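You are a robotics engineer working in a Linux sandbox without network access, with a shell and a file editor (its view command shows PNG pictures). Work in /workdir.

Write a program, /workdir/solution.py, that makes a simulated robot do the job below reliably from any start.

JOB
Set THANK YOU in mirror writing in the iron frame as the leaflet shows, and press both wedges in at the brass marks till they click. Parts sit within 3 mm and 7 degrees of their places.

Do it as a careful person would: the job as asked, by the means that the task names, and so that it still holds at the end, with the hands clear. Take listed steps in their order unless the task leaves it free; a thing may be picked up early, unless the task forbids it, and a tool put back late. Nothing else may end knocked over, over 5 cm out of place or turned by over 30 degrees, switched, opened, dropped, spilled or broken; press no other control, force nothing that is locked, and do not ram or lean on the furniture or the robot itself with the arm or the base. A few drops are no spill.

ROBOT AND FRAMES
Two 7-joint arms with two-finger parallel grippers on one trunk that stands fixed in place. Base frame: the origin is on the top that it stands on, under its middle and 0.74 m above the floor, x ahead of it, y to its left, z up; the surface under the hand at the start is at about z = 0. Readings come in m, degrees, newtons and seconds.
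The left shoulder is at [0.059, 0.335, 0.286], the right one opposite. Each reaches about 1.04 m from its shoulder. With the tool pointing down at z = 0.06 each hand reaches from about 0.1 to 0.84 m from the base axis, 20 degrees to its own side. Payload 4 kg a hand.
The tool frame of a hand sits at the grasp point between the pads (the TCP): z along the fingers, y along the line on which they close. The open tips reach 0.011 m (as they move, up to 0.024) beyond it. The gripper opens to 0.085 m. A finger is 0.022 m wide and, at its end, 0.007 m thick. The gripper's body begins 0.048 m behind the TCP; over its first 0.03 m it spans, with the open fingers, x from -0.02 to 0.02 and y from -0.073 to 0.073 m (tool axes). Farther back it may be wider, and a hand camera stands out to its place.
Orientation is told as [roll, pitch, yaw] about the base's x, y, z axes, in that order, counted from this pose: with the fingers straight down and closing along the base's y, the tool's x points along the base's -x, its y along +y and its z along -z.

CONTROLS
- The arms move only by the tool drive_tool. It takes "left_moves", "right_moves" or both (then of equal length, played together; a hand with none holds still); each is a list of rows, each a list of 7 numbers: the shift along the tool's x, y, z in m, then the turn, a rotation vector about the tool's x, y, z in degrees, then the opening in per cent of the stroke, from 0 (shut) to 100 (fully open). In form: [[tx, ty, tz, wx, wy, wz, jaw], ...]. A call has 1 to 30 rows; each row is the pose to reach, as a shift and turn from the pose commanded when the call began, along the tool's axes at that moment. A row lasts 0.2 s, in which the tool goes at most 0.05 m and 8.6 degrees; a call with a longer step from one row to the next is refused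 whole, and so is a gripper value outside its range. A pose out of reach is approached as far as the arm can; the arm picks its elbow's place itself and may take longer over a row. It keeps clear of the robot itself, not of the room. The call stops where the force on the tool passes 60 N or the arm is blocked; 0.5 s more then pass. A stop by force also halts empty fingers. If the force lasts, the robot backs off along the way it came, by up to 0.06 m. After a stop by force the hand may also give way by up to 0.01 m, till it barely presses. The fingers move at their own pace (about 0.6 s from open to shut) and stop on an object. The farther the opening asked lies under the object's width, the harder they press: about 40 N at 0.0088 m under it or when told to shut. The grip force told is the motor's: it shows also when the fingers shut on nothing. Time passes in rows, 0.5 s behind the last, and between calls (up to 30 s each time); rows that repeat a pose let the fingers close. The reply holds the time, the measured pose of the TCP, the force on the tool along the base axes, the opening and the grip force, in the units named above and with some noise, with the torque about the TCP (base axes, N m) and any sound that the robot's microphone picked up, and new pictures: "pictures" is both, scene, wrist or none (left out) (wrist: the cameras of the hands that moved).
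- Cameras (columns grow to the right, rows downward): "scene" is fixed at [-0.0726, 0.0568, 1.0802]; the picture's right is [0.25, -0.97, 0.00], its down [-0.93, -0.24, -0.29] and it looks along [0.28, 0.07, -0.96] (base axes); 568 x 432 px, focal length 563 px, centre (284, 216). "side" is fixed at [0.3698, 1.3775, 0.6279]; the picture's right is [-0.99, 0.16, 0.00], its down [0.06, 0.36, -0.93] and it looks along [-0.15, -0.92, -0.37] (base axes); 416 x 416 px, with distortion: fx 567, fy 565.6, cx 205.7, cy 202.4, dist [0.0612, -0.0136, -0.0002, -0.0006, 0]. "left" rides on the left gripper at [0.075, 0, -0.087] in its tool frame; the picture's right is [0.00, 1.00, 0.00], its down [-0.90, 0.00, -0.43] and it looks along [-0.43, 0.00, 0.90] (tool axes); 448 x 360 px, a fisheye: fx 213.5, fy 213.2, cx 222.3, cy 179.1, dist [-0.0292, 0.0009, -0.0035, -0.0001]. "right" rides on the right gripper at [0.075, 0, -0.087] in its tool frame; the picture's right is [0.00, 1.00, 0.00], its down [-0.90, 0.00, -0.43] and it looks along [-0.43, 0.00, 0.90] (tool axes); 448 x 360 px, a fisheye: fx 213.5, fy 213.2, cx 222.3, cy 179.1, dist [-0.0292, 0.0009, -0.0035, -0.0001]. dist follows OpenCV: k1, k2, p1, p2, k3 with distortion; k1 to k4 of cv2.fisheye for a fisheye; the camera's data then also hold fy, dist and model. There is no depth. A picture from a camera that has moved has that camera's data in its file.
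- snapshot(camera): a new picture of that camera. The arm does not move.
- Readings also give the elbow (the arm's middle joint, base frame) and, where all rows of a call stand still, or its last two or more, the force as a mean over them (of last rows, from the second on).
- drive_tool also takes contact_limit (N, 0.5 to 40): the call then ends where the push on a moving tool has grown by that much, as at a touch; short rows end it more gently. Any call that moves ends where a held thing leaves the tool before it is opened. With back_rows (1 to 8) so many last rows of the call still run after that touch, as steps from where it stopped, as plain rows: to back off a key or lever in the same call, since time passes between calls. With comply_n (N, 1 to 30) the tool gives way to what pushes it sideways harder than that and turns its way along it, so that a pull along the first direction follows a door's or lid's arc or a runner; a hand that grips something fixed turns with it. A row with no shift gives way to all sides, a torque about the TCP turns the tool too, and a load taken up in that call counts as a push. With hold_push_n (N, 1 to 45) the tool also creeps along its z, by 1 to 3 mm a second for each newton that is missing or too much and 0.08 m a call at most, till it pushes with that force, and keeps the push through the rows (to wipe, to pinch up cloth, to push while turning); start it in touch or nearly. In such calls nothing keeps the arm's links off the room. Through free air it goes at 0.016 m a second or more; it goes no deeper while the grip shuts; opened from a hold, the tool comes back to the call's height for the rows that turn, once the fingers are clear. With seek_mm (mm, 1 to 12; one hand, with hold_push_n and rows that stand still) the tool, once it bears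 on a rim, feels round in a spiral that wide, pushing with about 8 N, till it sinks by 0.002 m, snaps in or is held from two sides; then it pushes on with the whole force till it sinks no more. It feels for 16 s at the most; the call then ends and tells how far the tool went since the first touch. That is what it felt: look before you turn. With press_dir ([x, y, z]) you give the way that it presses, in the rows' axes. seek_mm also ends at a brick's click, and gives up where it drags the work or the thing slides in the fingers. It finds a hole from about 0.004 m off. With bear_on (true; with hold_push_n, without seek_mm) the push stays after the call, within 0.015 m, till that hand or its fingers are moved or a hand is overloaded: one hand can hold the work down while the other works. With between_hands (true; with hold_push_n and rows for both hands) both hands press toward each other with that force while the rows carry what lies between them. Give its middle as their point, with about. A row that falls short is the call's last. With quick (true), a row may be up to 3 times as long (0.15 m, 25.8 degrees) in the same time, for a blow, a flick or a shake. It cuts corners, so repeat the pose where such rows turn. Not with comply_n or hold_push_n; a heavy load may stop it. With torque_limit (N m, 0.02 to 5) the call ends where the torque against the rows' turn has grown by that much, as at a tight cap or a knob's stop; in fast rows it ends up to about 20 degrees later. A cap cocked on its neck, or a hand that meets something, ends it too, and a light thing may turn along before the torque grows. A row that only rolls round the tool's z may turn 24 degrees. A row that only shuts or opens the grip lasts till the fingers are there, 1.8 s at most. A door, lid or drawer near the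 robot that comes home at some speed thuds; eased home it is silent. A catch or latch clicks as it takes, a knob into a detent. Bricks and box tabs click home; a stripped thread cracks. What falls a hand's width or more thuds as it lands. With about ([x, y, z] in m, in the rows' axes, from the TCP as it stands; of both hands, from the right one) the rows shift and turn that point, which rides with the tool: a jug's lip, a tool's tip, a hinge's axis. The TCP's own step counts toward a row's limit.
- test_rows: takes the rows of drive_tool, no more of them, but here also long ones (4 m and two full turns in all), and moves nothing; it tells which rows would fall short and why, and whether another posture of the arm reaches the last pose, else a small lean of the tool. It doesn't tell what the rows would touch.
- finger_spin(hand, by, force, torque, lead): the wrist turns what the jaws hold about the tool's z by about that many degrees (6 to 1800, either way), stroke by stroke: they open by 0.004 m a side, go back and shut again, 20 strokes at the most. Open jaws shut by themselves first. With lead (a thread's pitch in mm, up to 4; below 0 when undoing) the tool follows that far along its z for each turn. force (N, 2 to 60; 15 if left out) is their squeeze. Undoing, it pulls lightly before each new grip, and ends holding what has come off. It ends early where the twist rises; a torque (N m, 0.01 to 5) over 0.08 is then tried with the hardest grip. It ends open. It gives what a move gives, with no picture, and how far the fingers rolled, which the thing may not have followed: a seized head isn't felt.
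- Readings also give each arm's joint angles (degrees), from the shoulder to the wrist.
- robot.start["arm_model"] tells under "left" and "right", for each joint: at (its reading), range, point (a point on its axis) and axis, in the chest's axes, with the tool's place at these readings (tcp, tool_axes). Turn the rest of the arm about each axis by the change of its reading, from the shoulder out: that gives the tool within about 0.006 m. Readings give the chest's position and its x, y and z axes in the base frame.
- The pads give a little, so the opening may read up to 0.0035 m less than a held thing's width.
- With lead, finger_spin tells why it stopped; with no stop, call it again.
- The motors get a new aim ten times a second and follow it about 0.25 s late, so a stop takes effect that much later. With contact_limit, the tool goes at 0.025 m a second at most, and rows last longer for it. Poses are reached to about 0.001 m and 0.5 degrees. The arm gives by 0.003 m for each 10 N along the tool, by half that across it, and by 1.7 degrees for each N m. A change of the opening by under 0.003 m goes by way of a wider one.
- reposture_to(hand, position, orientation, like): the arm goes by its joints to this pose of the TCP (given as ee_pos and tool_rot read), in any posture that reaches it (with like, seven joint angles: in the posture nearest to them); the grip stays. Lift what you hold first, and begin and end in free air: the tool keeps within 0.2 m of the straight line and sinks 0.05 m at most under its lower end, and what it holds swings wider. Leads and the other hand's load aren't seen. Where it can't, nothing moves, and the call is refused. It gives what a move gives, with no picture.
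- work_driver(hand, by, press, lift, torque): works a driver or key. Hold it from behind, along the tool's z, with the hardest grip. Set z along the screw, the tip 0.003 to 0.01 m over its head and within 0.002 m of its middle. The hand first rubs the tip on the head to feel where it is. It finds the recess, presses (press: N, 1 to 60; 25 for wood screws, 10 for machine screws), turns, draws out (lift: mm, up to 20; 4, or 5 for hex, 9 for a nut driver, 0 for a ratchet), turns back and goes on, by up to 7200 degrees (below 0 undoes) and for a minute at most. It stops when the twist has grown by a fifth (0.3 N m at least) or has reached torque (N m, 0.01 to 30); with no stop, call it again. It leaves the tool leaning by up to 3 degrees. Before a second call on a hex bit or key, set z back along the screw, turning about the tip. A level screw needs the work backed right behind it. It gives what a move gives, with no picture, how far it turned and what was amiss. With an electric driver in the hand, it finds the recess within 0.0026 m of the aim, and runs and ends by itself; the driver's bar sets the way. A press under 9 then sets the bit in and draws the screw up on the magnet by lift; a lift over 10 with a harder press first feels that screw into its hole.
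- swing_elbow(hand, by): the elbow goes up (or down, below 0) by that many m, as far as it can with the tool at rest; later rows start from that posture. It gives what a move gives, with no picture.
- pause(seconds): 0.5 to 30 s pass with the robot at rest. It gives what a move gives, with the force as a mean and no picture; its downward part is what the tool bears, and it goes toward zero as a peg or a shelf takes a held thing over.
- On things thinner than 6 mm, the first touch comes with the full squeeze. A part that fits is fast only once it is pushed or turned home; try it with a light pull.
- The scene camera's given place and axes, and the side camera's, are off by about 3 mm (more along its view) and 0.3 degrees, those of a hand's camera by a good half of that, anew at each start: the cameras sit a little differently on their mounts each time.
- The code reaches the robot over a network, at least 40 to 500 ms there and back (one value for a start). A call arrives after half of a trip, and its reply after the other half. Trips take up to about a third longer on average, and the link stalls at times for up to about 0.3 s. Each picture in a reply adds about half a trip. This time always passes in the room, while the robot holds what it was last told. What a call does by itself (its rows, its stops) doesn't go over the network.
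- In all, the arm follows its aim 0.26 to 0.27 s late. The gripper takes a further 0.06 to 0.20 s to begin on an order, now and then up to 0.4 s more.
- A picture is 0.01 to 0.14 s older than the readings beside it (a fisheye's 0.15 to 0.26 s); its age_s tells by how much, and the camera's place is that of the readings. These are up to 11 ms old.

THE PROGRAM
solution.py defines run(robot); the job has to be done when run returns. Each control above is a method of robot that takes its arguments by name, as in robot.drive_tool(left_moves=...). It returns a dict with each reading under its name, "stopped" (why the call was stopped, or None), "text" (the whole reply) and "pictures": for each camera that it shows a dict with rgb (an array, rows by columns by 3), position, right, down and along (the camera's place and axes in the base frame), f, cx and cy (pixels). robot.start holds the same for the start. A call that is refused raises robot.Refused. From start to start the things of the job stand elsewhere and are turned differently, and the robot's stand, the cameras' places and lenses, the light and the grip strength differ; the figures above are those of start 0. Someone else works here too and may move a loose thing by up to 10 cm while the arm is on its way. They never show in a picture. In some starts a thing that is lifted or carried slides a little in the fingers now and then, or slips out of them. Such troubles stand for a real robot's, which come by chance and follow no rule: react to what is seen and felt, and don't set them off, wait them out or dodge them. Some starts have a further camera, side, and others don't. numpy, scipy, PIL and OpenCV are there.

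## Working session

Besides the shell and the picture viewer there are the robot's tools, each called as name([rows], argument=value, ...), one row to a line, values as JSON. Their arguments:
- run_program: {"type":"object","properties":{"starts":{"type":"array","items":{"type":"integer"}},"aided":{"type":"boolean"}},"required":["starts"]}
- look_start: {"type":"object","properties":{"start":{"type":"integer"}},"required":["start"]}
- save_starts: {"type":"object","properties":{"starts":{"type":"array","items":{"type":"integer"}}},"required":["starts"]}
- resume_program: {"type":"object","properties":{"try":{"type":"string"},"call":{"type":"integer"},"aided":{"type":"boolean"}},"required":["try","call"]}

Start 0 reads:
time_s: 0.0
left_ee_pos: [0.4723, 0.5493, 0.2985]
left_tool_rot: [0.0, 0.0, -0.1]
left_force: [-1.3, 0.1, 0.0]
left_ft_torque: [-0.01, 0.01, 0.01]
left_width: 0.085
left_grasp_force: 0.0
left_joint angles: [-8.7, 23.5, 29.7, 80.8, -11.6, 78.8, -141.3]
left_elbow: [0.2258, 0.3648, 0.671]
right_ee_pos: [0.3732, 0.0493, 0.2772]
right_tool_rot: [0.1, 0.0, -0.1]
right_force: [0.8, -0.6, 0.2]
right_ft_torque: [0.0, 0.03, 0.02]
right_width: 0.0851
right_grasp_force: 0.0
right_joint angles: [52.0, 26.3, 2.8, 77.8, -1.3, 75.9, 130.8]
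right_elbow: [0.1796, -0.1868, 0.6633]
chest position: [-0.0, 0.0002, 0.2857]
chest axes: [[1.0, -0.0004, 0.0], [0.0004, 1.0, 0.0], [0.0, 0.0, 1.0]]
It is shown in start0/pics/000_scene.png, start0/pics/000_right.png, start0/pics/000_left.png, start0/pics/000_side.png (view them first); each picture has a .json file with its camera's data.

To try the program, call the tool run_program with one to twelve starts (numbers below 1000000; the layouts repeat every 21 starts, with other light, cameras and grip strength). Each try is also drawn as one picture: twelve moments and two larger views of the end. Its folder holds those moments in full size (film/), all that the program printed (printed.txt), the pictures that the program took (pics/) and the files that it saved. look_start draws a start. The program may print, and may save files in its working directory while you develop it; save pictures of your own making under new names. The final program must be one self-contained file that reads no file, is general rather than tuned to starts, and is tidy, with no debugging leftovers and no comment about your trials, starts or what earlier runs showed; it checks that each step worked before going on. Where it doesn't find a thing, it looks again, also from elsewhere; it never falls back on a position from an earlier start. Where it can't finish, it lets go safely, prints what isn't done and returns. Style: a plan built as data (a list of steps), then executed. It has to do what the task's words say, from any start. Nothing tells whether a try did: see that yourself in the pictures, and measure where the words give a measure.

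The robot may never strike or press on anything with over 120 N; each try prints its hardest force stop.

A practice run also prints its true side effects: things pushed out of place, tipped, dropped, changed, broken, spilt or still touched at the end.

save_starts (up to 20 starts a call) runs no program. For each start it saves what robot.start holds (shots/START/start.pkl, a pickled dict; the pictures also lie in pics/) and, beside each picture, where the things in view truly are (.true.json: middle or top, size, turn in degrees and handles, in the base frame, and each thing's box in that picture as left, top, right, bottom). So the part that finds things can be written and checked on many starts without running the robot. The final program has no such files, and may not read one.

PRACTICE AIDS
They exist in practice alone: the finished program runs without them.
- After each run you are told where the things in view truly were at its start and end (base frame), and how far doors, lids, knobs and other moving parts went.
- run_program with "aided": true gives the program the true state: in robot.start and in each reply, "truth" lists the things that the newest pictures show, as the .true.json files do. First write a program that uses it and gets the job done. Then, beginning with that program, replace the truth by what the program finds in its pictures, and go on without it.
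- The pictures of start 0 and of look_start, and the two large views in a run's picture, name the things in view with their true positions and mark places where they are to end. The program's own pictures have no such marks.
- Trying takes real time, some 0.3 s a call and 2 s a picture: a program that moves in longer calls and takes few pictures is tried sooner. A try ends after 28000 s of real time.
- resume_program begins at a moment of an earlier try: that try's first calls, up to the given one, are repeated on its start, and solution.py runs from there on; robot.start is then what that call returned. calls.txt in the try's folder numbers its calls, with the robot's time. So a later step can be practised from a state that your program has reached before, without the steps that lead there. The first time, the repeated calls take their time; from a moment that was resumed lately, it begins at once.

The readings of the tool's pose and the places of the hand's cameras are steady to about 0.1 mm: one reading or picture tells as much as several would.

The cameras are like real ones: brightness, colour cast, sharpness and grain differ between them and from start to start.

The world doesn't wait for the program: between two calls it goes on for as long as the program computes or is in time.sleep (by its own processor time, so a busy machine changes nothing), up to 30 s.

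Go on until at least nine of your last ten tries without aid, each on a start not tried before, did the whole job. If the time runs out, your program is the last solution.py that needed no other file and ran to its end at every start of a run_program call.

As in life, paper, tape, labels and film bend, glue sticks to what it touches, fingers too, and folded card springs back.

```bash
cd /workdir; ls -laR . | head -50; cat start0/pics/*.json
```

```text
.:
total 16
drwxr-xr-x  4 agent agent 4096 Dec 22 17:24 .
drwxr-xr-x 22 root  root  4096 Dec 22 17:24 ..
drwxr-xr-x  2 agent agent 4096 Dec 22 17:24 pics
drwxr-xr-x  3 agent agent 4096 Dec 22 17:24 start0

./pics:
total 8
drwxr-xr-x 2 agent agent 4096 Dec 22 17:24 .
drwxr-xr-x 4 agent agent 4096 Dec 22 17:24 ..

./start0:
total 12
drwxr-xr-x 3 agent agent 4096 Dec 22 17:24 .
drwxr-xr-x 4 agent agent 4096 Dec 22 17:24 ..
drwxr-xr-x 2 agent agent 4096 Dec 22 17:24 pics

./start0/pics:
total 1040
drwxr-xr-x 2 agent agent   4096 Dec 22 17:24 .
drwxr-xr-x 3 agent agent   4096 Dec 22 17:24 ..
-rw-r--r-- 1 agent agent    275 Jan  1  1970 000_left.json
-rw-r--r-- 1 agent agent 228077 Jan  1  1970 000_left.png
-rw-r--r-- 1 agent agent    274 Jan  1  1970 000_right.json
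-rw-r--r-- 1 agent agent 229444 Jan  1  1970 000_right.png
-rw-r--r-- 1 agent agent    198 Jan  1  1970 000_scene.json
-rw-r--r-- 1 agent agent 331508 Jan  1  1970 000_scene.png
-rw-r--r-- 1 agent agent    278 Jan  1  1970 000_side.json
-rw-r--r-- 1 agent agent 245258 Jan  1  1970 000_side.png
{"position": [0.3967, 0.5482, 0.3856], "right": [0.0014, 1.0, -0.0009], "down": [0.9026, -0.0009, 0.4305], "along": [0.4305, -0.0014, -0.9026], "f": 213.5, "cx": 222.3, "cy": 179.1, "fy": 213.2, "dist": [-0.0292, 0.0009, -0.0035, -0.0001], "model": "fisheye", "age_s": 0.174}{"position": [0.2973, 0.0497, 0.3653], "right": [0.0022, 1.0, 0.0006], "down": [0.9026, -0.0022, 0.4305], "along": [0.4305, -0.0004, -0.9026], "f": 213.5, "cx": 222.3, "cy": 179.1, "fy": 213.2, "dist": [-0.0292, 0.0009, -0.0035, -0.0001], "model": "fisheye", "age_s": 0.192}{"position": [-0.0726, 0.0568, 1.0802], "right": [0.2492, -0.9684, 0.0], "down": [-0.9258, -0.2383, -0.2934], "along": [0.2842, 0.0731, -0.956], "f": 562.9, "cx": 284.0, "cy": 216.0, "age_s": 0.075}{"position": [0.3698, 1.3775, 0.6279], "right": [-0.9872, 0.1593, 0.0], "down": [0.0585, 0.3622, -0.9303], "along": [-0.1482, -0.9184, -0.3669], "f": 567.0, "cx": 205.7, "cy": 202.4, "fy": 565.6, "dist": [0.0612, -0.0136, -0.0002, -0.0006, 0], "model": "radial", "age_s": 0.097}
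```

View /workdir/start0/pics/000_scene.png

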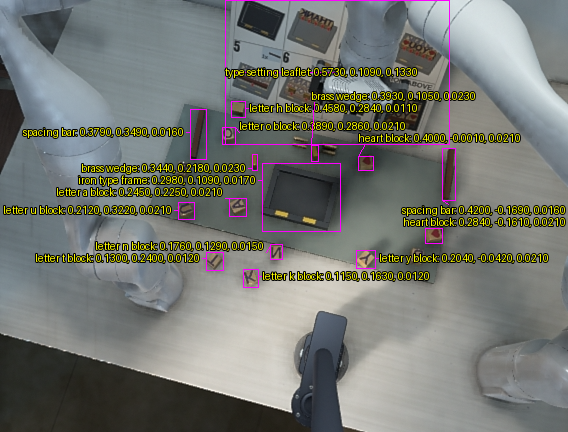

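View /workdir/start0/pics/000_right.png

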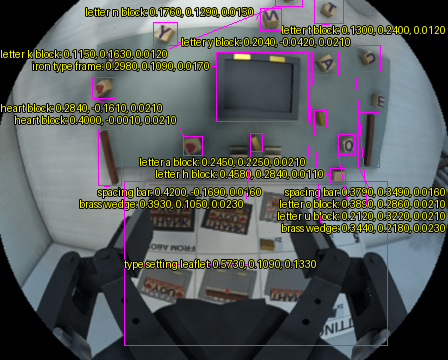

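View /workdir/start0/pics/000_left.png

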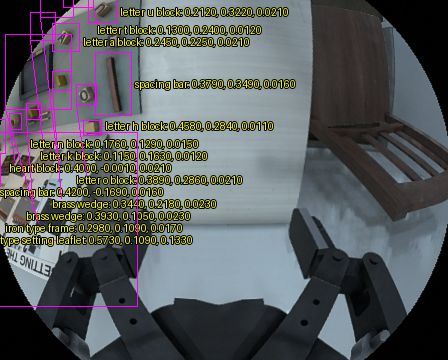

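View /workdir/start0/pics/000_side.png

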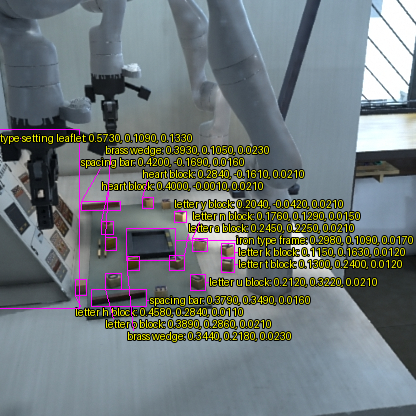

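save_starts(starts=[0,1,2,3,4,5,6,7,8,9,10,11,12,13,14,15,16,17,18,19])

```text
shots/0: start.pkl, pics/000_scene.true.json, pics/000_right.true.json, pics/000_left.true.json, pics/000_side.true.json
shots/1: start.pkl, pics/000_scene.true.json, pics/000_right.true.json, pics/000_left.true.json, pics/000_side.true.json
shots/2: start.pkl, pics/000_scene.true.json, pics/000_right.true.json, pics/000_left.true.json, pics/000_side.true.json
shots/3: start.pkl, pics/000_scene.true.json, pics/000_right.true.json, pics/000_left.true.json, pics/000_side.true.json
shots/4: start.pkl, pics/000_scene.true.json, pics/000_right.true.json, pics/000_left.true.json, pics/000_side.true.json
shots/5: start.pkl, pics/000_scene.true.json, pics/000_right.true.json, pics/000_left.true.json, pics/000_side.true.json
shots/6: start.pkl, pics/000_scene.true.json, pics/000_right.true.json, pics/000_left.true.json, pics/000_side.true.json
shots/7: start.pkl, pics/000_scene.true.json, pics/000_right.true.json, pics/000_left.true.json, pics/000_side.true.json
shots/8: start.pkl, pics/000_scene.true.json, pics/000_right.true.json, pics/000_left.true.json, pics/000_side.true.json
shots/9: start.pkl, pics/000_scene.true.json, pics/000_right.true.json, pics/000_left.true.json, pics/000_side.true.json
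shots/10: start.pkl, pics/000_scene.true.json, pics/000_right.true.json, pics/000_left.true.json, pics/000_side.true.json
shots/11: start.pkl, pics/000_scene.true.json, pics/000_right.true.json, pics/000_left.true.json, pics/000_side.true.json
shots/12: start.pkl, pics/000_scene.true.json, pics/000_right.true.json, pics/000_left.true.json, pics/000_side.true.json
shots/13: start.pkl, pics/000_scene.true.json, pics/000_right.true.json, pics/000_left.true.json, pics/000_side.true.json
shots/14: start.pkl, pics/000_scene.true.json, pics/000_right.true.json, pics/000_left.true.json, pics/000_side.true.json
shots/15: start.pkl, pics/000_scene.true.json, pics/000_right.true.json, pics/000_left.true.json, pics/000_side.true.json
shots/16: start.pkl, pics/000_scene.true.json, pics/000_right.true.json, pics/000_left.true.json, pics/000_side.true.json
shots/17: start.pkl, pics/000_scene.true.json, pics/000_right.true.json, pics/000_left.true.json, pics/000_side.true.json
shots/18: start.pkl, pics/000_scene.true.json, pics/000_right.true.json, pics/000_left.true.json, pics/000_side.true.json
shots/19: start.pkl, pics/000_scene.true.json, pics/000_right.true.json, pics/000_left.true.json, pics/000_side.true.json
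```

```bash
cd /workdir; nproc; free -g; python3 -V; python3 -c "import cv2, numpy, scipy, PIL; print(cv2.__version__, numpy.__version__, scipy.__version__, PIL.__version__)"; pip list 2>/dev/null; fc-list | head
```

```text
2
               total        used        free      shared  buff/cache   available
Mem:               3           0           3           0           0           3
Swap:              0           0           0
Python 3.13.15
4.12.0 2.3.5 1.16.1 12.3.0bash: fc-list: command not found
```

```bash
cd /workdir; ls -la shots/0 shots/0/pics; cat shots/0/pics/000_scene.true.json; echo; python3 -c "
import pickle
s=pickle.load(open('shots/0/start.pkl','rb'))
for k,v in s.items():
    if k=='pictures':
        for c,p in v.items(): print(c,{a:(b if a!='rgb' else b.shape) for a,b in p.items()})
    else: print(k,repr(v))
"
```

```text
shots/0:
total 2192
drwxr-xr-x  3 agent agent    4096 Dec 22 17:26 .
drwxr-xr-x 22 agent agent    4096 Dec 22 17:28 ..
drwxr-xr-x  2 agent agent    4096 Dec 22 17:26 pics
-rw-r--r--  1 agent agent 2228276 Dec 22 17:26 start.pkl

shots/0/pics:
total 980
drwxr-xr-x 2 agent agent   4096 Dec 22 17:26 .
drwxr-xr-x 3 agent agent   4096 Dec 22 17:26 ..
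-rw-r--r-- 1 agent agent    275 Jan  1  1970 000_left.json
-rw-r--r-- 1 agent agent 209538 Jan  1  1970 000_left.png
-rw-r--r-- 1 agent agent   2721 Jan  1  1970 000_left.true.json
-rw-r--r-- 1 agent agent    274 Jan  1  1970 000_right.json
-rw-r--r-- 1 agent agent 205792 Jan  1  1970 000_right.png
-rw-r--r-- 1 agent agent   2802 Jan  1  1970 000_right.true.json
-rw-r--r-- 1 agent agent    198 Jan  1  1970 000_scene.json
-rw-r--r-- 1 agent agent 314258 Jan  1  1970 000_scene.png
-rw-r--r-- 1 agent agent   2818 Jan  1  1970 000_scene.true.json
-rw-r--r-- 1 agent agent    278 Jan  1  1970 000_side.json
-rw-r--r-- 1 agent agent 221584 Jan  1  1970 000_side.png
-rw-r--r-- 1 agent agent   2815 Jan  1  1970 000_side.true.json
{"time_s": 0.0, "things": [{"name": "letter t block", "centre": [0.13, 0.24, 0.012], "size": [0.02, 0.025, 0.023], "yaw": 66.0, "tilt": 0, "foot_top_z": [0.0, 0.023], "box": [206, 252, 223, 270]}, {"name": "letter h block", "centre": [0.458, 0.284, 0.011], "size": [0.022, 0.025, 0.023], "yaw": -152.0, "tilt": 90, "foot_top_z": [0.0, 0.022], "box": [231, 101, 245, 117]}, {"name": "letter a block", "centre": [0.245, 0.225, 0.021], "size": [0.023, 0.025, 0.023], "yaw": 42.0, "tilt": 0, "foot_top_z": [0.009, 0.032], "box": [229, 198, 246, 216]}, {"name": "letter n block", "centre": [0.176, 0.129, 0.015], "size": [0.021, 0.025, 0.023], "yaw": -77.0, "tilt": 23, "foot_top_z": [0.0, 0.031], "box": [270, 244, 282, 259]}, {"name": "letter k block", "centre": [0.115, 0.163, 0.012], "size": [0.023, 0.025, 0.023], "yaw": 122.0, "tilt": 0, "foot_top_z": [0.0, 0.023], "box": [243, 269, 258, 287]}, {"name": "spacing bar", "centre": [0.379, 0.349, 0.016], "size": [0.109, 0.012, 0.014], "yaw": 7.0, "tilt": 0, "foot_top_z": [0.009, 0.023], "box": [190, 109, 206, 159]}, {"name":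 "heart block", "centre": [0.4, -0.001, 0.021], "size": [0.022, 0.025, 0.023], "yaw": -159.0, "tilt": 0, "foot_top_z": [0.009, 0.032], "box": [358, 156, 373, 170]}, {"name": "letter y block", "centre": [0.204, -0.042, 0.021], "size": [0.023, 0.025, 0.023], "yaw": 61.0, "tilt": 0, "foot_top_z": [0.009, 0.032], "box": [356, 250, 375, 268]}, {"name": "letter o block", "centre": [0.389, 0.286, 0.021], "size": [0.022, 0.025, 0.023], "yaw": 115.0, "tilt": 0, "foot_top_z": [0.009, 0.032], "box": [222, 127, 235, 144]}, {"name": "letter u block", "centre": [0.212, 0.322, 0.021], "size": [0.021, 0.025, 0.023], "yaw": -143.0, "tilt": 0, "foot_top_z": [0.009, 0.032], "box": [178, 202, 194, 219]}, {"name": "heart block", "centre": [0.284, -0.161, 0.021], "size": [0.022, 0.025, 0.023], "yaw": -156.0, "tilt": 0, "foot_top_z": [0.009, 0.032], "box": [425, 228, 442, 243]}, {"name": "spacing bar", "centre": [0.42, -0.169, 0.016], "size": [0.109, 0.012, 0.014], "yaw": 3.0, "tilt": 0, "foot_top_z": [0.009, 0.023], "box": [442, 148, 455, 200]}, {"name": "brass wedge", "centre": [0.344, 0.218, 0.023], "size": [0.024, 0.009, 0.028], "yaw": -162.0, "tilt": 0, "foot_top_z": [0.009, 0.037], "box": [252, 154, 257, 170]}, {"name": "brass wedge", "centre": [0.393, 0.105, 0.023], "size": [0.024, 0.009, 0.028], "yaw": -155.0, "tilt": 0, "foot_top_z": [0.009, 0.037], "box": [311, 145, 318, 161]}, {"name": "iron type frame", "centre": [0.298, 0.109, 0.017], "size": [0.135, 0.108, 0.016], "yaw": -90.0, "tilt": 0, "foot_top_z": [0.009, 0.025], "box": [262, 163, 340, 231]}, {"name": "type setting leaflet", "centre": [0.573, 0.109, 0.133], "size": [0.42, 0.193, 0.265], "yaw": -90.0, "tilt": 0, "foot_top_z": [0.0, 0.265], "box": [225, 0, 449, 144]}]}
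stopped None
text 'time_s: 0.0\nleft_ee_pos: [0.4723, 0.5493, 0.2985]\nleft_tool_rot: [0.0, 0.0, -0.1]\nleft_force: [-1.3, 0.1, 0.0]\nleft_ft_torque: [-0.01, 0.01, 0.01]\nleft_width: 0.085\nleft_grasp_force: 0.0\nleft_joint angles: [-8.7, 23.5, 29.7, 80.8, -11.6, 78.8, -141.3]\nleft_elbow: [0.2258, 0.3648, 0.671]\nright_ee_pos: [0.3732, 0.0493, 0.2772]\nright_tool_rot: [0.1, 0.0, -0.1]\nright_force: [0.8, -0.6, 0.2]\nright_ft_torque: [0.0, 0.03, 0.02]\nright_width: 0.0851\nright_grasp_force: 0.0\nright_joint angles: [52.0, 26.3, 2.8, 77.8, -1.3, 75.9, 130.8]\nright_elbow: [0.1796, -0.1868, 0.6633]\nchest position: [-0.0, 0.0002, 0.2857]\nchest axes: [[1.0, -0.0004, 0.0], [0.0004, 1.0, 0.0], [0.0, 0.0, 1.0]]'
time_s 0.0
left_ee_pos [0.4723, 0.5493, 0.2985]
left_tool_rot [0.0, 0.0, -0.1]
left_force [-1.3, 0.1, 0.0]
left_ft_torque [-0.01, 0.01, 0.01]
left_width 0.085
left_grasp_force 0.0
left_joint angles [-8.7, 23.5, 29.7, 80.8, -11.6, 78.8, -141.3]
left_elbow [0.2258, 0.3648, 0.671]
right_ee_pos [0.3732, 0.0493, 0.2772]
right_tool_rot [0.1, 0.0, -0.1]
right_force [0.8, -0.6, 0.2]
right_ft_torque [0.0, 0.03, 0.02]
right_width 0.0851
right_grasp_force 0.0
right_joint angles [52.0, 26.3, 2.8, 77.8, -1.3, 75.9, 130.8]
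right_elbow [0.1796, -0.1868, 0.6633]
chest position [-0.0, 0.0002, 0.2857]
chest axes [[1.0, -0.0004, 0.0], [0.0004, 1.0, 0.0], [0.0, 0.0, 1.0]]
scene {'position': array([-0.0726,  0.0568,  1.0802]), 'right': array([ 0.2492, -0.9684,  0.    ]), 'down': array([-0.9258, -0.2383, -0.2934]), 'along': array([ 0.2842,  0.0731, -0.956 ]), 'f': 562.9, 'cx': 284.0, 'cy': 216.0, 'age_s': 0.075, 'rgb': (432, 568, 3)}
right {'position': array([0.2973, 0.0497, 0.3653]), 'right': array([2.2e-03, 1.0e+00, 6.0e-04]), 'down': array([ 0.9026, -0.0022,  0.4305]), 'along': array([ 4.305e-01, -4.000e-04, -9.026e-01]), 'f': 213.5, 'cx': 222.3, 'cy': 179.1, 'fy': 213.2, 'dist': array([-0.0292,  0.0009, -0.0035, -0.0001]), 'model': 'fisheye', 'age_s': 0.192, 'rgb': (360, 448, 3)}
left {'position': array([0.3967, 0.5482, 0.3856]), 'right': array([ 1.4e-03,  1.0e+00, -9.0e-04]), 'down': array([ 9.026e-01, -9.000e-04,  4.305e-01]), 'along': array([ 0.4305, -0.0014, -0.9026]), 'f': 213.5, 'cx': 222.3, 'cy': 179.1, 'fy': 213.2, 'dist': array([-0.0292,  0.0009, -0.0035, -0.0001]), 'model': 'fisheye', 'age_s': 0.174, 'rgb': (360, 448, 3)}
side {'position': array([0.3698, 1.3775, 0.6279]), 'right': array([-0.9872,  0.1593,  0.    ]), 'down': array([ 0.0585,  0.3622, -0.9303]), 'along': array([-0.1482, -0.9184, -0.3669]), 'f': 567.0, 'cx': 205.7, 'cy': 202.4, 'fy': 565.6, 'dist': array([ 0.0612, -0.0136, -0.0002, -0.0006,  0.    ]), 'model': 'radial', 'age_s': 0.097, 'rgb': (416, 416, 3)}
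arm_model {'left': {'at': [-8.73, 23.48, 29.71, 80.8, -11.61, 78.76, -141.32], 'range': [[-175.0, 175.0], [-126.0, 126.0], [-175.0, 175.0], [2.0, 145.0], [-175.0, 175.0], [-117.0, 117.0], [-175.0, 175.0]], 'point': [[0.06, 0.33, -0.1283], [0.0592, 0.3353, 0.0], [0.1411, 0.3543, 0.193], [0.2276, 0.362, 0.3847], [0.391, 0.4847, 0.3428], [0.4722, 0.5494, 0.3221], [0.4723, 0.5493, 0.1547]], 'axis': [[0.0, 0.0, -1.0], [-0.1518, 0.9884, 0.0], [0.3938, 0.0605, 0.9172], [-0.5811, 0.7895, 0.1975], [0.766, 0.6126, -0.195], [-0.6246, 0.781, 0.0001], [-0.0002, 0.0, -1.0]], 'slides': [False, False, False, False, False, False, False], 'tcp': [0.4723, 0.5493, 0.0126], 'tool_axes': [[-1.0, 0.0005, 0.0002], [0.0005, 1.0, 0.0], [-0.0002, 0.0, -1.0]]}, 'right': {'at': [51.99, 26.27, 2.78, 77.79, -1.35, 75.91, 130.75], 'range': [[-175.0, 175.0], [-126.0, 126.0], [-175.0, 175.0], [2.0, 145.0], [-175.0, 175.0], [-117.0, 117.0], [-175.0, 175.0]], 'point': [[0.06, -0.33, -0.1283], [0.0642, -0.3333, 0.0], [0.1266, -0.2639, 0.1887], [0.1791, -0.1863, 0.3772], [0.3064, -0.0291, 0.3265], [0.3734, 0.0488, 0.3008], [0.3732, 0.0491, 0.1334]], 'axis': [[0.0, 0.0, 1.0], [-0.7879, 0.6157, 0.0], [-0.2726, -0.3488, -0.8967], [-0.7603, 0.6493, -0.0215], [-0.634, -0.7343, 0.2425], [-0.7567, 0.6537, 0.0013], [0.0004, -0.0016, 1.0]], 'slides': [False, False, False, False, False, False, False], 'tcp': [0.3732, 0.0494, -0.0087], 'tool_axes': [[-1.0, 0.0013, 0.0004], [0.0013, 1.0, 0.0016], [-0.0004, 0.0016, -1.0]]}}
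```

```bash
cd /workdir; mkdir -p dev view; cat > dev/up.py <<'E'
import sys,cv2
# up.py in out scale [x0 y0 x1 y1]
im=cv2.imread(sys.argv[1]); s=float(sys.argv[3])
if len(sys.argv)>4:
    x0,y0,x1,y1=map(int,sys.argv[4:8]); im=im[y0:y1,x0:x1]
cv2.imwrite(sys.argv[2],cv2.resize(im,None,fx=s,fy=s,interpolation=cv2.INTER_CUBIC))
E
python3 dev/up.py shots/0/pics/000_scene.png view/a.png 4 150 0 480 300
python3 dev/up.py shots/0/pics/000_right.png view/b.png 3
python3 dev/up.py shots/0/pics/000_side.png view/c.png 4 0 120 280 340
```

```text
(no output)
```

View /workdir/view/a.png

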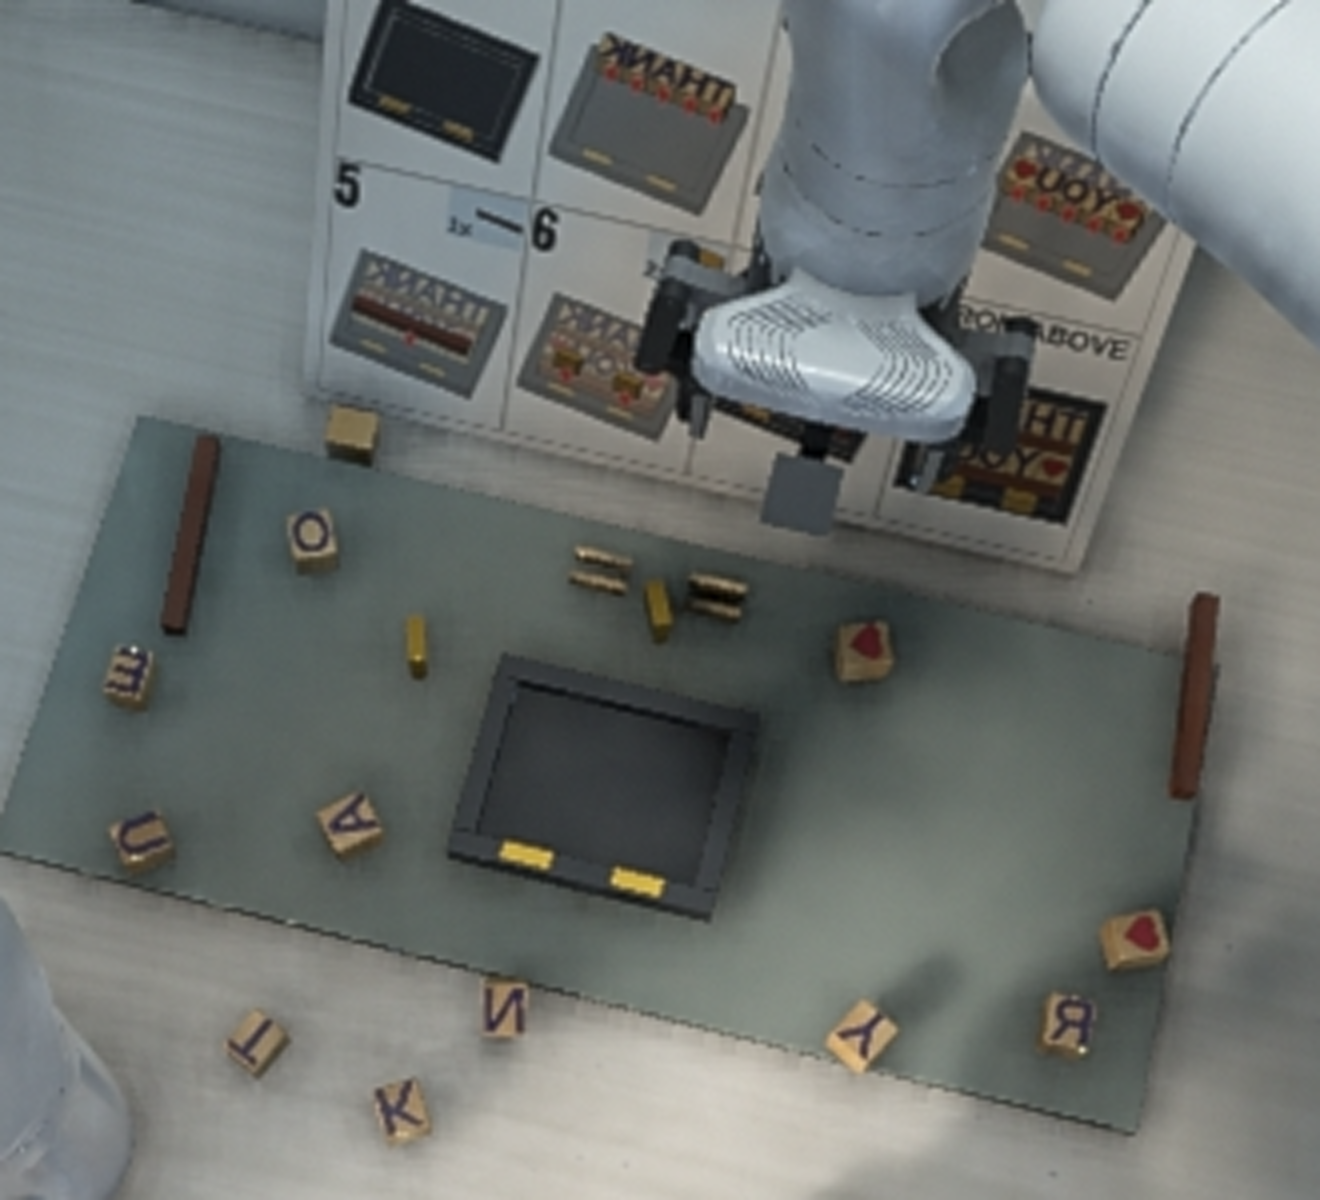

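View /workdir/view/b.png

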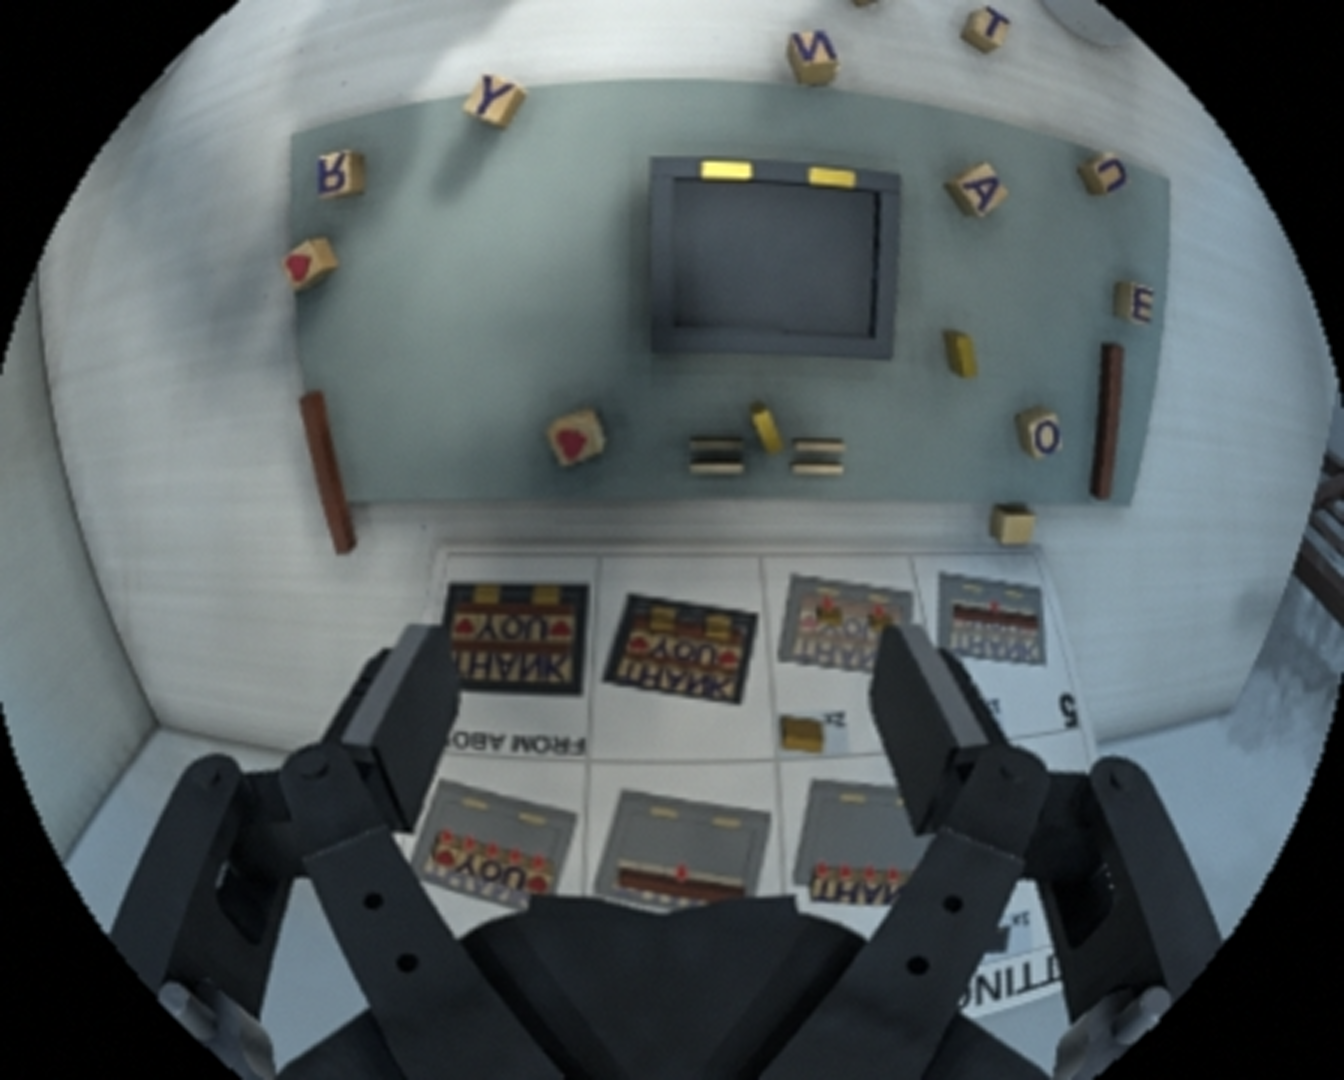

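View /workdir/view/c.png

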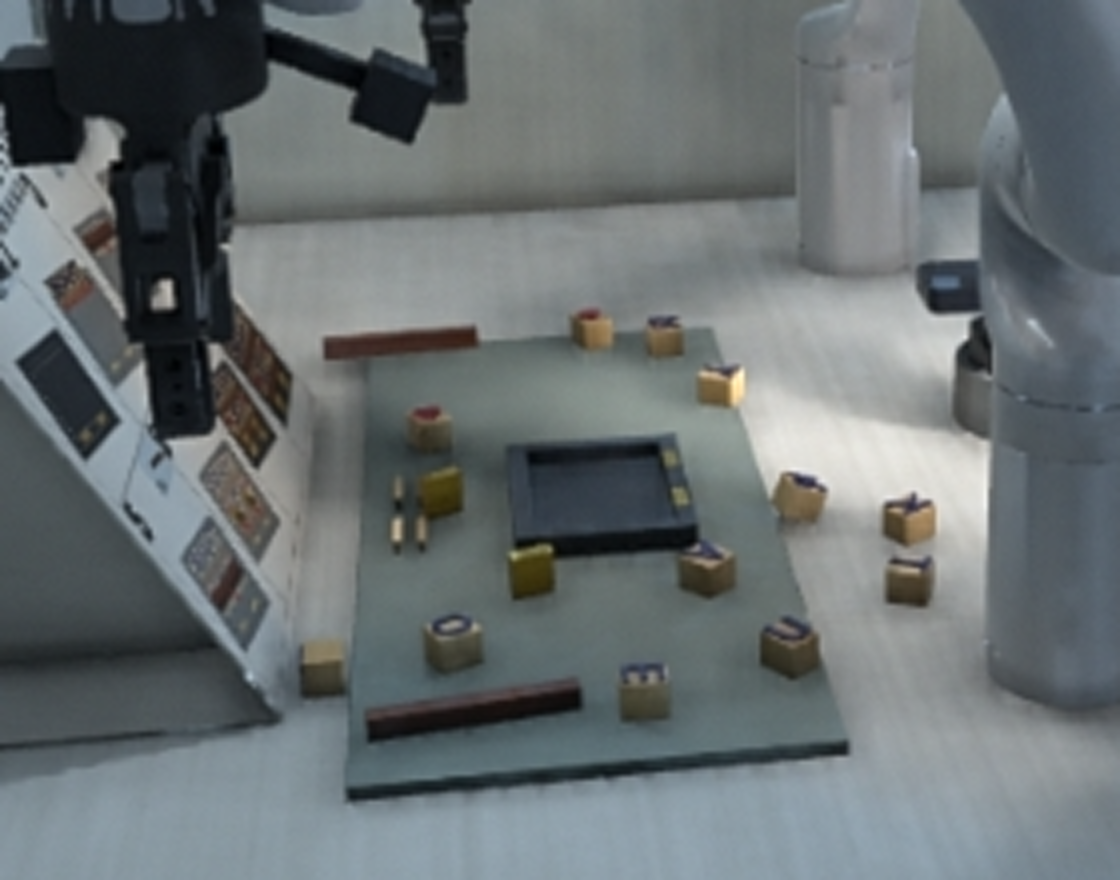

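save_starts(starts=[20,21,22,23,24,25])

```text
shots/20: start.pkl, pics/000_scene.true.json, pics/000_right.true.json, pics/000_left.true.json, pics/000_side.true.json
shots/21: start.pkl, pics/000_scene.true.json, pics/000_right.true.json, pics/000_left.true.json, pics/000_side.true.json
shots/22: start.pkl, pics/000_scene.true.json, pics/000_right.true.json, pics/000_left.true.json, pics/000_side.true.json
shots/23: start.pkl, pics/000_scene.true.json, pics/000_right.true.json, pics/000_left.true.json, pics/000_side.true.json
shots/24: start.pkl, pics/000_scene.true.json, pics/000_right.true.json, pics/000_left.true.json, pics/000_side.true.json
shots/25: start.pkl, pics/000_scene.true.json, pics/000_right.true.json, pics/000_left.true.json, pics/000_side.true.json
```

```bash
cd /workdir; cat > dev/truth.py <<'E'
import json,glob,sys,pickle
def truth(s):
    T={}
    for f in sorted(glob.glob(f'shots/{s}/pics/*.true.json')):
        for t in json.load(open(f))['things']:
            T[(t['name'],tuple(t['centre']))]=t
    return list(T.values())
if __name__=='__main__':
  for s in map(int,sys.argv[1:]):
    st=pickle.load(open(f'shots/{s}/start.pkl','rb'))
    print('==',s,list(st['pictures']),st['left_ee_pos'],st['right_ee_pos'],st['chest position'])
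    for t in sorted(truth(s),key=lambda t:t['name']):
        print('  ',t['name'].replace('letter ','').replace(' block',''),t['centre'],t['yaw'],t['tilt'],t['foot_top_z'],{k:v for k,v in t.items() if k not in('name','centre','yaw','tilt','foot_top_z','box','size')} or '')
E
python3 dev/truth.py 1 2 3 4 5 6
```

```text
== 1 ['scene', 'right', 'left', 'side'] [0.4533, 0.0771, 0.356] [0.5146, -0.3412, 0.2793] [0.0002, 0.0001, 0.2858]
   brass wedge [0.378, -0.038, 0.023] 139.0 0 [0.009, 0.037] 
   brass wedge [0.436, -0.101, 0.023] 20.0 0 [0.009, 0.037] 
   heart [0.58, -0.179, 0.021] 150.0 0 [0.009, 0.032] 
   heart [0.49, -0.433, 0.011] -174.0 90 [0.0, 0.022] 
   a [0.289, -0.272, 0.012] -23.0 0 [0.0, 0.023] 
   h [0.128, 0.05, 0.021] -167.0 0 [0.009, 0.032] 
   k [0.419, -0.304, 0.021] -164.0 0 [0.009, 0.032] 
   n [0.361, -0.256, 0.021] 49.0 0 [0.009, 0.032] 
   o [0.373, 0.038, 0.021] 156.0 0 [0.009, 0.032] 
   r [0.473, -0.356, 0.021] -45.0 0 [0.009, 0.032] 
   t [0.475, -0.122, 0.021] -158.0 0 [0.009, 0.032] 
   u [0.438, 0.014, 0.013] 120.0 90 [0.0, 0.025] 
   y [0.291, 0.014, 0.021] -83.0 0 [0.009, 0.032] 
   spacing bar [0.255, 0.095, 0.016] -166.0 0 [0.009, 0.023] 
   spacing bar [0.498, -0.215, 0.016] 119.0 0 [0.009, 0.023] 
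   type setting leaflet [0.557, 0.054, 0.133] -45.0 0 [0.0, 0.265] 
== 2 ['scene', 'right', 'left', 'side'] [0.3678, 0.0789, 0.344] [0.5332, -0.4697, 0.2713] [-0.0001, 0.0001, 0.2857]
   brass wedge [0.301, -0.037, 0.023] 111.0 0 [0.009, 0.037] 
   brass wedge [0.44, -0.103, 0.023] 162.0 0 [0.009, 0.037] 
   heart [0.61, -0.265, 0.021] 28.0 0 [0.009, 0.032] 
   heart [0.246, -0.18, 0.021] 113.0 0 [0.009, 0.032] 
   a [0.216, -0.23, 0.012] 64.0 0 [0.0, 0.023] 
   h [0.432, -0.05, 0.021] -69.0 0 [0.009, 0.032] 
   k [0.167, -0.038, 0.021] 128.0 0 [0.009, 0.032] 
   n [0.463, -0.17, 0.021] 13.0 0 [0.009, 0.032] 
   o [0.305, 0.057, 0.021] 33.0 0 [0.009, 0.032] 
   r [0.473, -0.356, 0.021] -45.0 0 [0.009, 0.032] 
   t [0.385, 0.061, 0.01] 71.0 90 [0.0, 0.02] 
   u [0.245, 0.013, 0.021] 121.0 0 [0.009, 0.032] 
   y [0.192, -0.299, 0.012] -132.0 0 [0.0, 0.023] 
   spacing bar [0.187, 0.12, 0.015] 0.0 11 [0.0, 0.031] 
   spacing bar [0.289, -0.302, 0.007] 136.0 0 [0.0, 0.014] 
   type setting leaflet [0.556, 0.05, 0.133] -45.0 0 [0.0, 0.265] 
== 3 ['scene', 'right', 'left', 'side'] [0.3764, -0.0059, 0.25] [0.4197, -0.3454, 0.2833] [-0.0, 0.0001, 0.2858]
   brass wedge [0.373, -0.024, 0.023] -63.0 0 [0.009, 0.037] 
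   brass wedge [0.53, -0.081, 0.005] 129.0 90 [0.0, 0.009] 
   heart [0.617, -0.274, 0.021] 152.0 0 [0.009, 0.032] 
   heart [0.498, -0.229, 0.021] 121.0 0 [0.009, 0.032] 
   a [0.427, 0.011, 0.012] 60.0 90 [0.0, 0.023] 
   h [0.205, -0.205, 0.012] -135.0 0 [0.0, 0.023] 
   k [0.46, -0.166, 0.021] 149.0 0 [0.009, 0.032] 
   n [0.254, -0.252, 0.012] 94.0 0 [0.0, 0.023] 
   o [0.098, -0.091, 0.012] -20.0 0 [0.0, 0.023] 
   r [0.473, -0.356, 0.021] -45.0 0 [0.009, 0.032] 
   t [0.12, -0.139, 0.012] 3.0 0 [0.0, 0.023] 
   u [0.211, 0.126, 0.021] 143.0 0 [0.009, 0.032] 
   y [0.281, -0.022, 0.021] 24.0 0 [0.009, 0.032] 
   spacing bar [0.295, 0.1, 0.016] -23.0 0 [0.009, 0.023] 
   spacing bar [0.35, -0.409, 0.007] 48.0 0 [0.0, 0.014] 
   type setting leaflet [0.545, 0.063, 0.133] -45.0 0 [0.0, 0.265] 
== 4 ['scene', 'right', 'left', 'side'] [0.5428, -0.0246, 0.2886] [0.3885, -0.4325, 0.3497] [0.0001, 0.0001, 0.2858]
   brass wedge [0.325, 0.006, 0.023] -129.0 0 [0.009, 0.037] 
   brass wedge [0.397, -0.074, 0.023] -10.0 0 [0.009, 0.037] 
   heart [0.199, -0.233, 0.012] -60.0 0 [0.0, 0.023] 
   heart [0.43, -0.31, 0.021] 171.0 0 [0.009, 0.032] 
   a [0.385, -0.367, 0.012] 45.0 0 [0.0, 0.023] 
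   h [0.275, -0.251, 0.011] 31.0 90 [0.0, 0.022] 
   k [0.126, -0.011, 0.021] -11.0 0 [0.009, 0.032] 
   n [0.492, -0.184, 0.021] -105.0 0 [0.009, 0.032] 
   o [0.26, -0.088, 0.021] 160.0 0 [0.009, 0.032] 
   r [0.473, -0.356, 0.021] -45.0 0 [0.009, 0.032] 
   t [0.202, -0.177, 0.013] 107.0 90 [0.0, 0.025] 
   u [0.172, -0.137, 0.013] 148.0 90 [0.0, 0.025] 
   y [0.228, -0.283, 0.012] -170.0 0 [0.0, 0.023] 
   spacing bar [0.063, -0.089, 0.007] 36.0 0 [0.0, 0.014] 
   spacing bar [0.6, -0.268, 0.016] -94.0 0 [0.009, 0.023] 
   type setting leaflet [0.552, 0.036, 0.133] -47.0 0 [0.0, 0.265] 
== 5 ['scene', 'right', 'left', 'side'] [0.3661, 0.5235, 0.3386] [0.3741, 0.039, 0.3376] [0.0001, 0.0001, 0.2856]
   brass wedge [0.331, 0.225, 0.023] 107.0 0 [0.009, 0.037] 
   brass wedge [0.458, 0.096, 0.005] 90.0 90 [0.0, 0.009] 
   heart [0.194, 0.145, 0.021] 135.0 0 [0.009, 0.032] 
   heart [0.194, -0.058, 0.021] -166.0 0 [0.009, 0.032] 
   iron type frame [0.298, 0.109, 0.017] -90.0 0 [0.009, 0.025] 
   a [0.139, -0.028, 0.012] 175.0 0 [0.0, 0.023] 
   h [0.14, 0.124, 0.012] 101.0 0 [0.0, 0.023] 
   k [0.194, 0.356, 0.021] -35.0 0 [0.009, 0.032] 
   n [0.158, 0.055, 0.012] 124.0 0 [0.0, 0.023] 
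   o [0.456, 0.319, 0.016] 96.0 28 [0.0, 0.032] 
   t [0.403, 0.285, 0.021] 145.0 0 [0.009, 0.032] 
   u [0.312, 0.42, 0.013] 168.0 90 [0.0, 0.025] 
   y [0.423, -0.041, 0.021] 127.0 0 [0.009, 0.032] 
   spacing bar [0.279, 0.287, 0.016] 25.0 0 [0.009, 0.023] 
   spacing bar [0.269, -0.277, 0.007] 119.0 0 [0.0, 0.014] 
   type setting leaflet [0.586, 0.135, 0.133] -90.0 0 [0.0, 0.265] 
== 6 ['scene', 'right', 'left', 'side'] [0.4264, 0.337, 0.2966] [0.4387, -0.138, 0.2789] [0.0001, -0.0001, 0.2855]
   brass wedge [0.458, 0.176, 0.005] -88.0 90 [0.0, 0.009] 
   brass wedge [0.433, 0.031, 0.023] -179.0 0 [0.009, 0.037] 
   heart [0.311, -0.212, 0.012] -147.0 0 [0.0, 0.023] 
   heart [0.274, 0.211, 0.021] -62.0 0 [0.009, 0.032] 
   a [0.461, -0.039, 0.013] -88.0 90 [0.0, 0.025] 
   e [0.293, 0.354, 0.021] -90.0 0 [0.009, 0.032] 
   h [0.205, 0.23, 0.021] -64.0 0 [0.009, 0.032] 
   k [0.135, 0.254, 0.012] -78.0 0 [0.0, 0.023] 
   n [0.395, -0.196, 0.012] -107.0 0 [0.0, 0.023] 
   o [0.345, 0.363, 0.021] 162.0 0 [0.009, 0.032] 
   r [0.233, -0.136, 0.021] -90.0 0 [0.009, 0.032] 
   t [0.278, 0.253, 0.021] -7.0 0 [0.009, 0.032] 
   u [0.132, 0.202, 0.012] 147.0 0 [0.0, 0.023] 
   y [0.39, 0.145, 0.021] 166.0 0 [0.009, 0.032] 
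   spacing bar [0.167, 0.029, 0.013] -161.0 7 [0.0, 0.026] 
   spacing bar [0.143, -0.082, 0.007] -132.0 0 [0.0, 0.014] 
```

```bash
cd /workdir; cat > dev/sheet.py <<'E'
import sys,cv2,numpy as np
# sheet.py out cols scale files...
out=sys.argv[1]; cols=int(sys.argv[2]); s=float(sys.argv[3]); fs=sys.argv[4:]
ims=[]
for f in fs:
    im=cv2.imread(f); im=cv2.resize(im,None,fx=s,fy=s,interpolation=cv2.INTER_CUBIC if s>1 else cv2.INTER_AREA)
    cv2.putText(im,'/'.join(f.split('/')[-3::2]),(5,18),0,0.55,(0,255,255),2); ims.append(im)
h=max(i.shape[0] for i in ims); w=max(i.shape[1] for i in ims)
rows=(len(ims)+cols-1)//cols
S=np.zeros((rows*h,cols*w,3),np.uint8)
for k,i in enumerate(ims): S[k//cols*h:k//cols*h+i.shape[0],k%cols*w:k%cols*w+i.shape[1]]=i
cv2.imwrite(out,S)
E
python3 dev/sheet.py view/a.png 3 1.1 shots/{1,2,3,4,5,6,7,8,9}/pics/000_scene.png
python3 dev/sheet.py view/b.png 4 0.9 shots/{10,11,12,13,14,15,16,17,18,19,20,21}/pics/000_scene.png
python3 - <<'E'
import sys; sys.path.insert(0,'dev')
from truth import truth
import pickle
for s in range(26):
    T=truth(s); st=pickle.load(open(f'shots/{s}/start.pkl','rb'))
    o=[]
    for t in sorted(T,key=lambda t:t['name']):
        n=t['name'].replace('letter ','').replace(' block','')
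        if t['tilt']>2 : o.append(f"{n}:{t['tilt']}")
    fr=[(t['centre'],t['yaw']) for t in T if 'frame' in t['name']]
    lf=[(t['centre'][:2],t['yaw']) for t in T if 'leaflet' in t['name']]
    print(s,len(T),'side' in st['pictures'],fr,lf,o)
E
```

```text
0 16 True [([0.298, 0.109, 0.017], -90.0)] [([0.573, 0.109], -90.0)] ['h:90', 'n:23']
1 16 True [] [([0.557, 0.054], -45.0)] ['heart:90', 'u:90']
2 16 True [] [([0.556, 0.05], -45.0)] ['t:90', 'spacing bar:11']
3 16 True [] [([0.545, 0.063], -45.0)] ['brass wedge:90', 'a:90']
4 16 True [] [([0.552, 0.036], -47.0)] ['h:90', 't:90', 'u:90']
5 16 True [([0.298, 0.109, 0.017], -90.0)] [([0.586, 0.135], -90.0)] ['brass wedge:90', 'o:28', 'u:90']
6 16 True [] [] ['brass wedge:90', 'a:90', 'spacing bar:7']
7 16 True [([0.346, -0.136, 0.017], -45.0)] [([0.561, 0.049], -45.0)] ['heart:24', 'n:90']
8 16 True [] [([0.54, 0.058], -45.0)] ['brass wedge:90', 'n:90', 'spacing bar:90']
9 16 True [] [([0.54, 0.058], -45.0)] ['spacing bar:28', 'spacing bar:10']
10 16 True [([0.346, -0.136, 0.017], -45.0)] [([0.554, 0.043], -46.0)] ['brass wedge:90', 'k:90', 'n:90']
11 16 True [([0.298, 0.109, 0.017], -90.0)] [([0.573, 0.109], -90.0)] ['k:35', 'n:90', 'y:19']
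12 16 True [] [([0.554, 0.05], -43.0)] ['heart:90', 'o:90', 'spacing bar:16']
13 16 True [([0.346, -0.136, 0.017], -45.0)] [([0.54, 0.058], -45.0)] ['brass wedge:66', 'o:19', 'y:25', 'spacing bar:7']
14 16 True [] [([0.555, 0.043], -46.0)] ['y:28']
15 16 True [] [([0.531, 0.045], -45.0)] ['n:90', 'y:90']
16 16 True [] [([0.54, 0.058], -45.0)] ['n:28']
17 16 True [([0.346, -0.136, 0.017], -45.0)] [([0.54, 0.058], -45.0)] ['brass wedge:90', 'o:24']
18 16 True [] [([0.552, 0.059], -44.0)] ['h:90', 'spacing bar:8']
19 16 True [([0.298, 0.109, 0.017], -90.0)] [([0.575, 0.111], -87.0)] ['heart:28', 'u:21', 'spacing bar:90']
20 16 True [] [([0.607, -0.01], -42.0)] ['y:26', 'spacing bar:10']
21 16 True [([0.298, 0.109, 0.017], -90.0)] [([0.573, 0.109], -90.0)] ['h:90', 'n:23']
22 16 True [] [([0.557, 0.054], -45.0)] ['heart:90', 'u:90']
23 16 True [] [([0.556, 0.05], -45.0)] ['t:90', 'spacing bar:11']
24 16 True [] [([0.545, 0.063], -45.0)] ['brass wedge:90', 'a:90']
25 16 True [] [([0.552, 0.036], -47.0)] ['h:90', 't:90', 'u:90']
```

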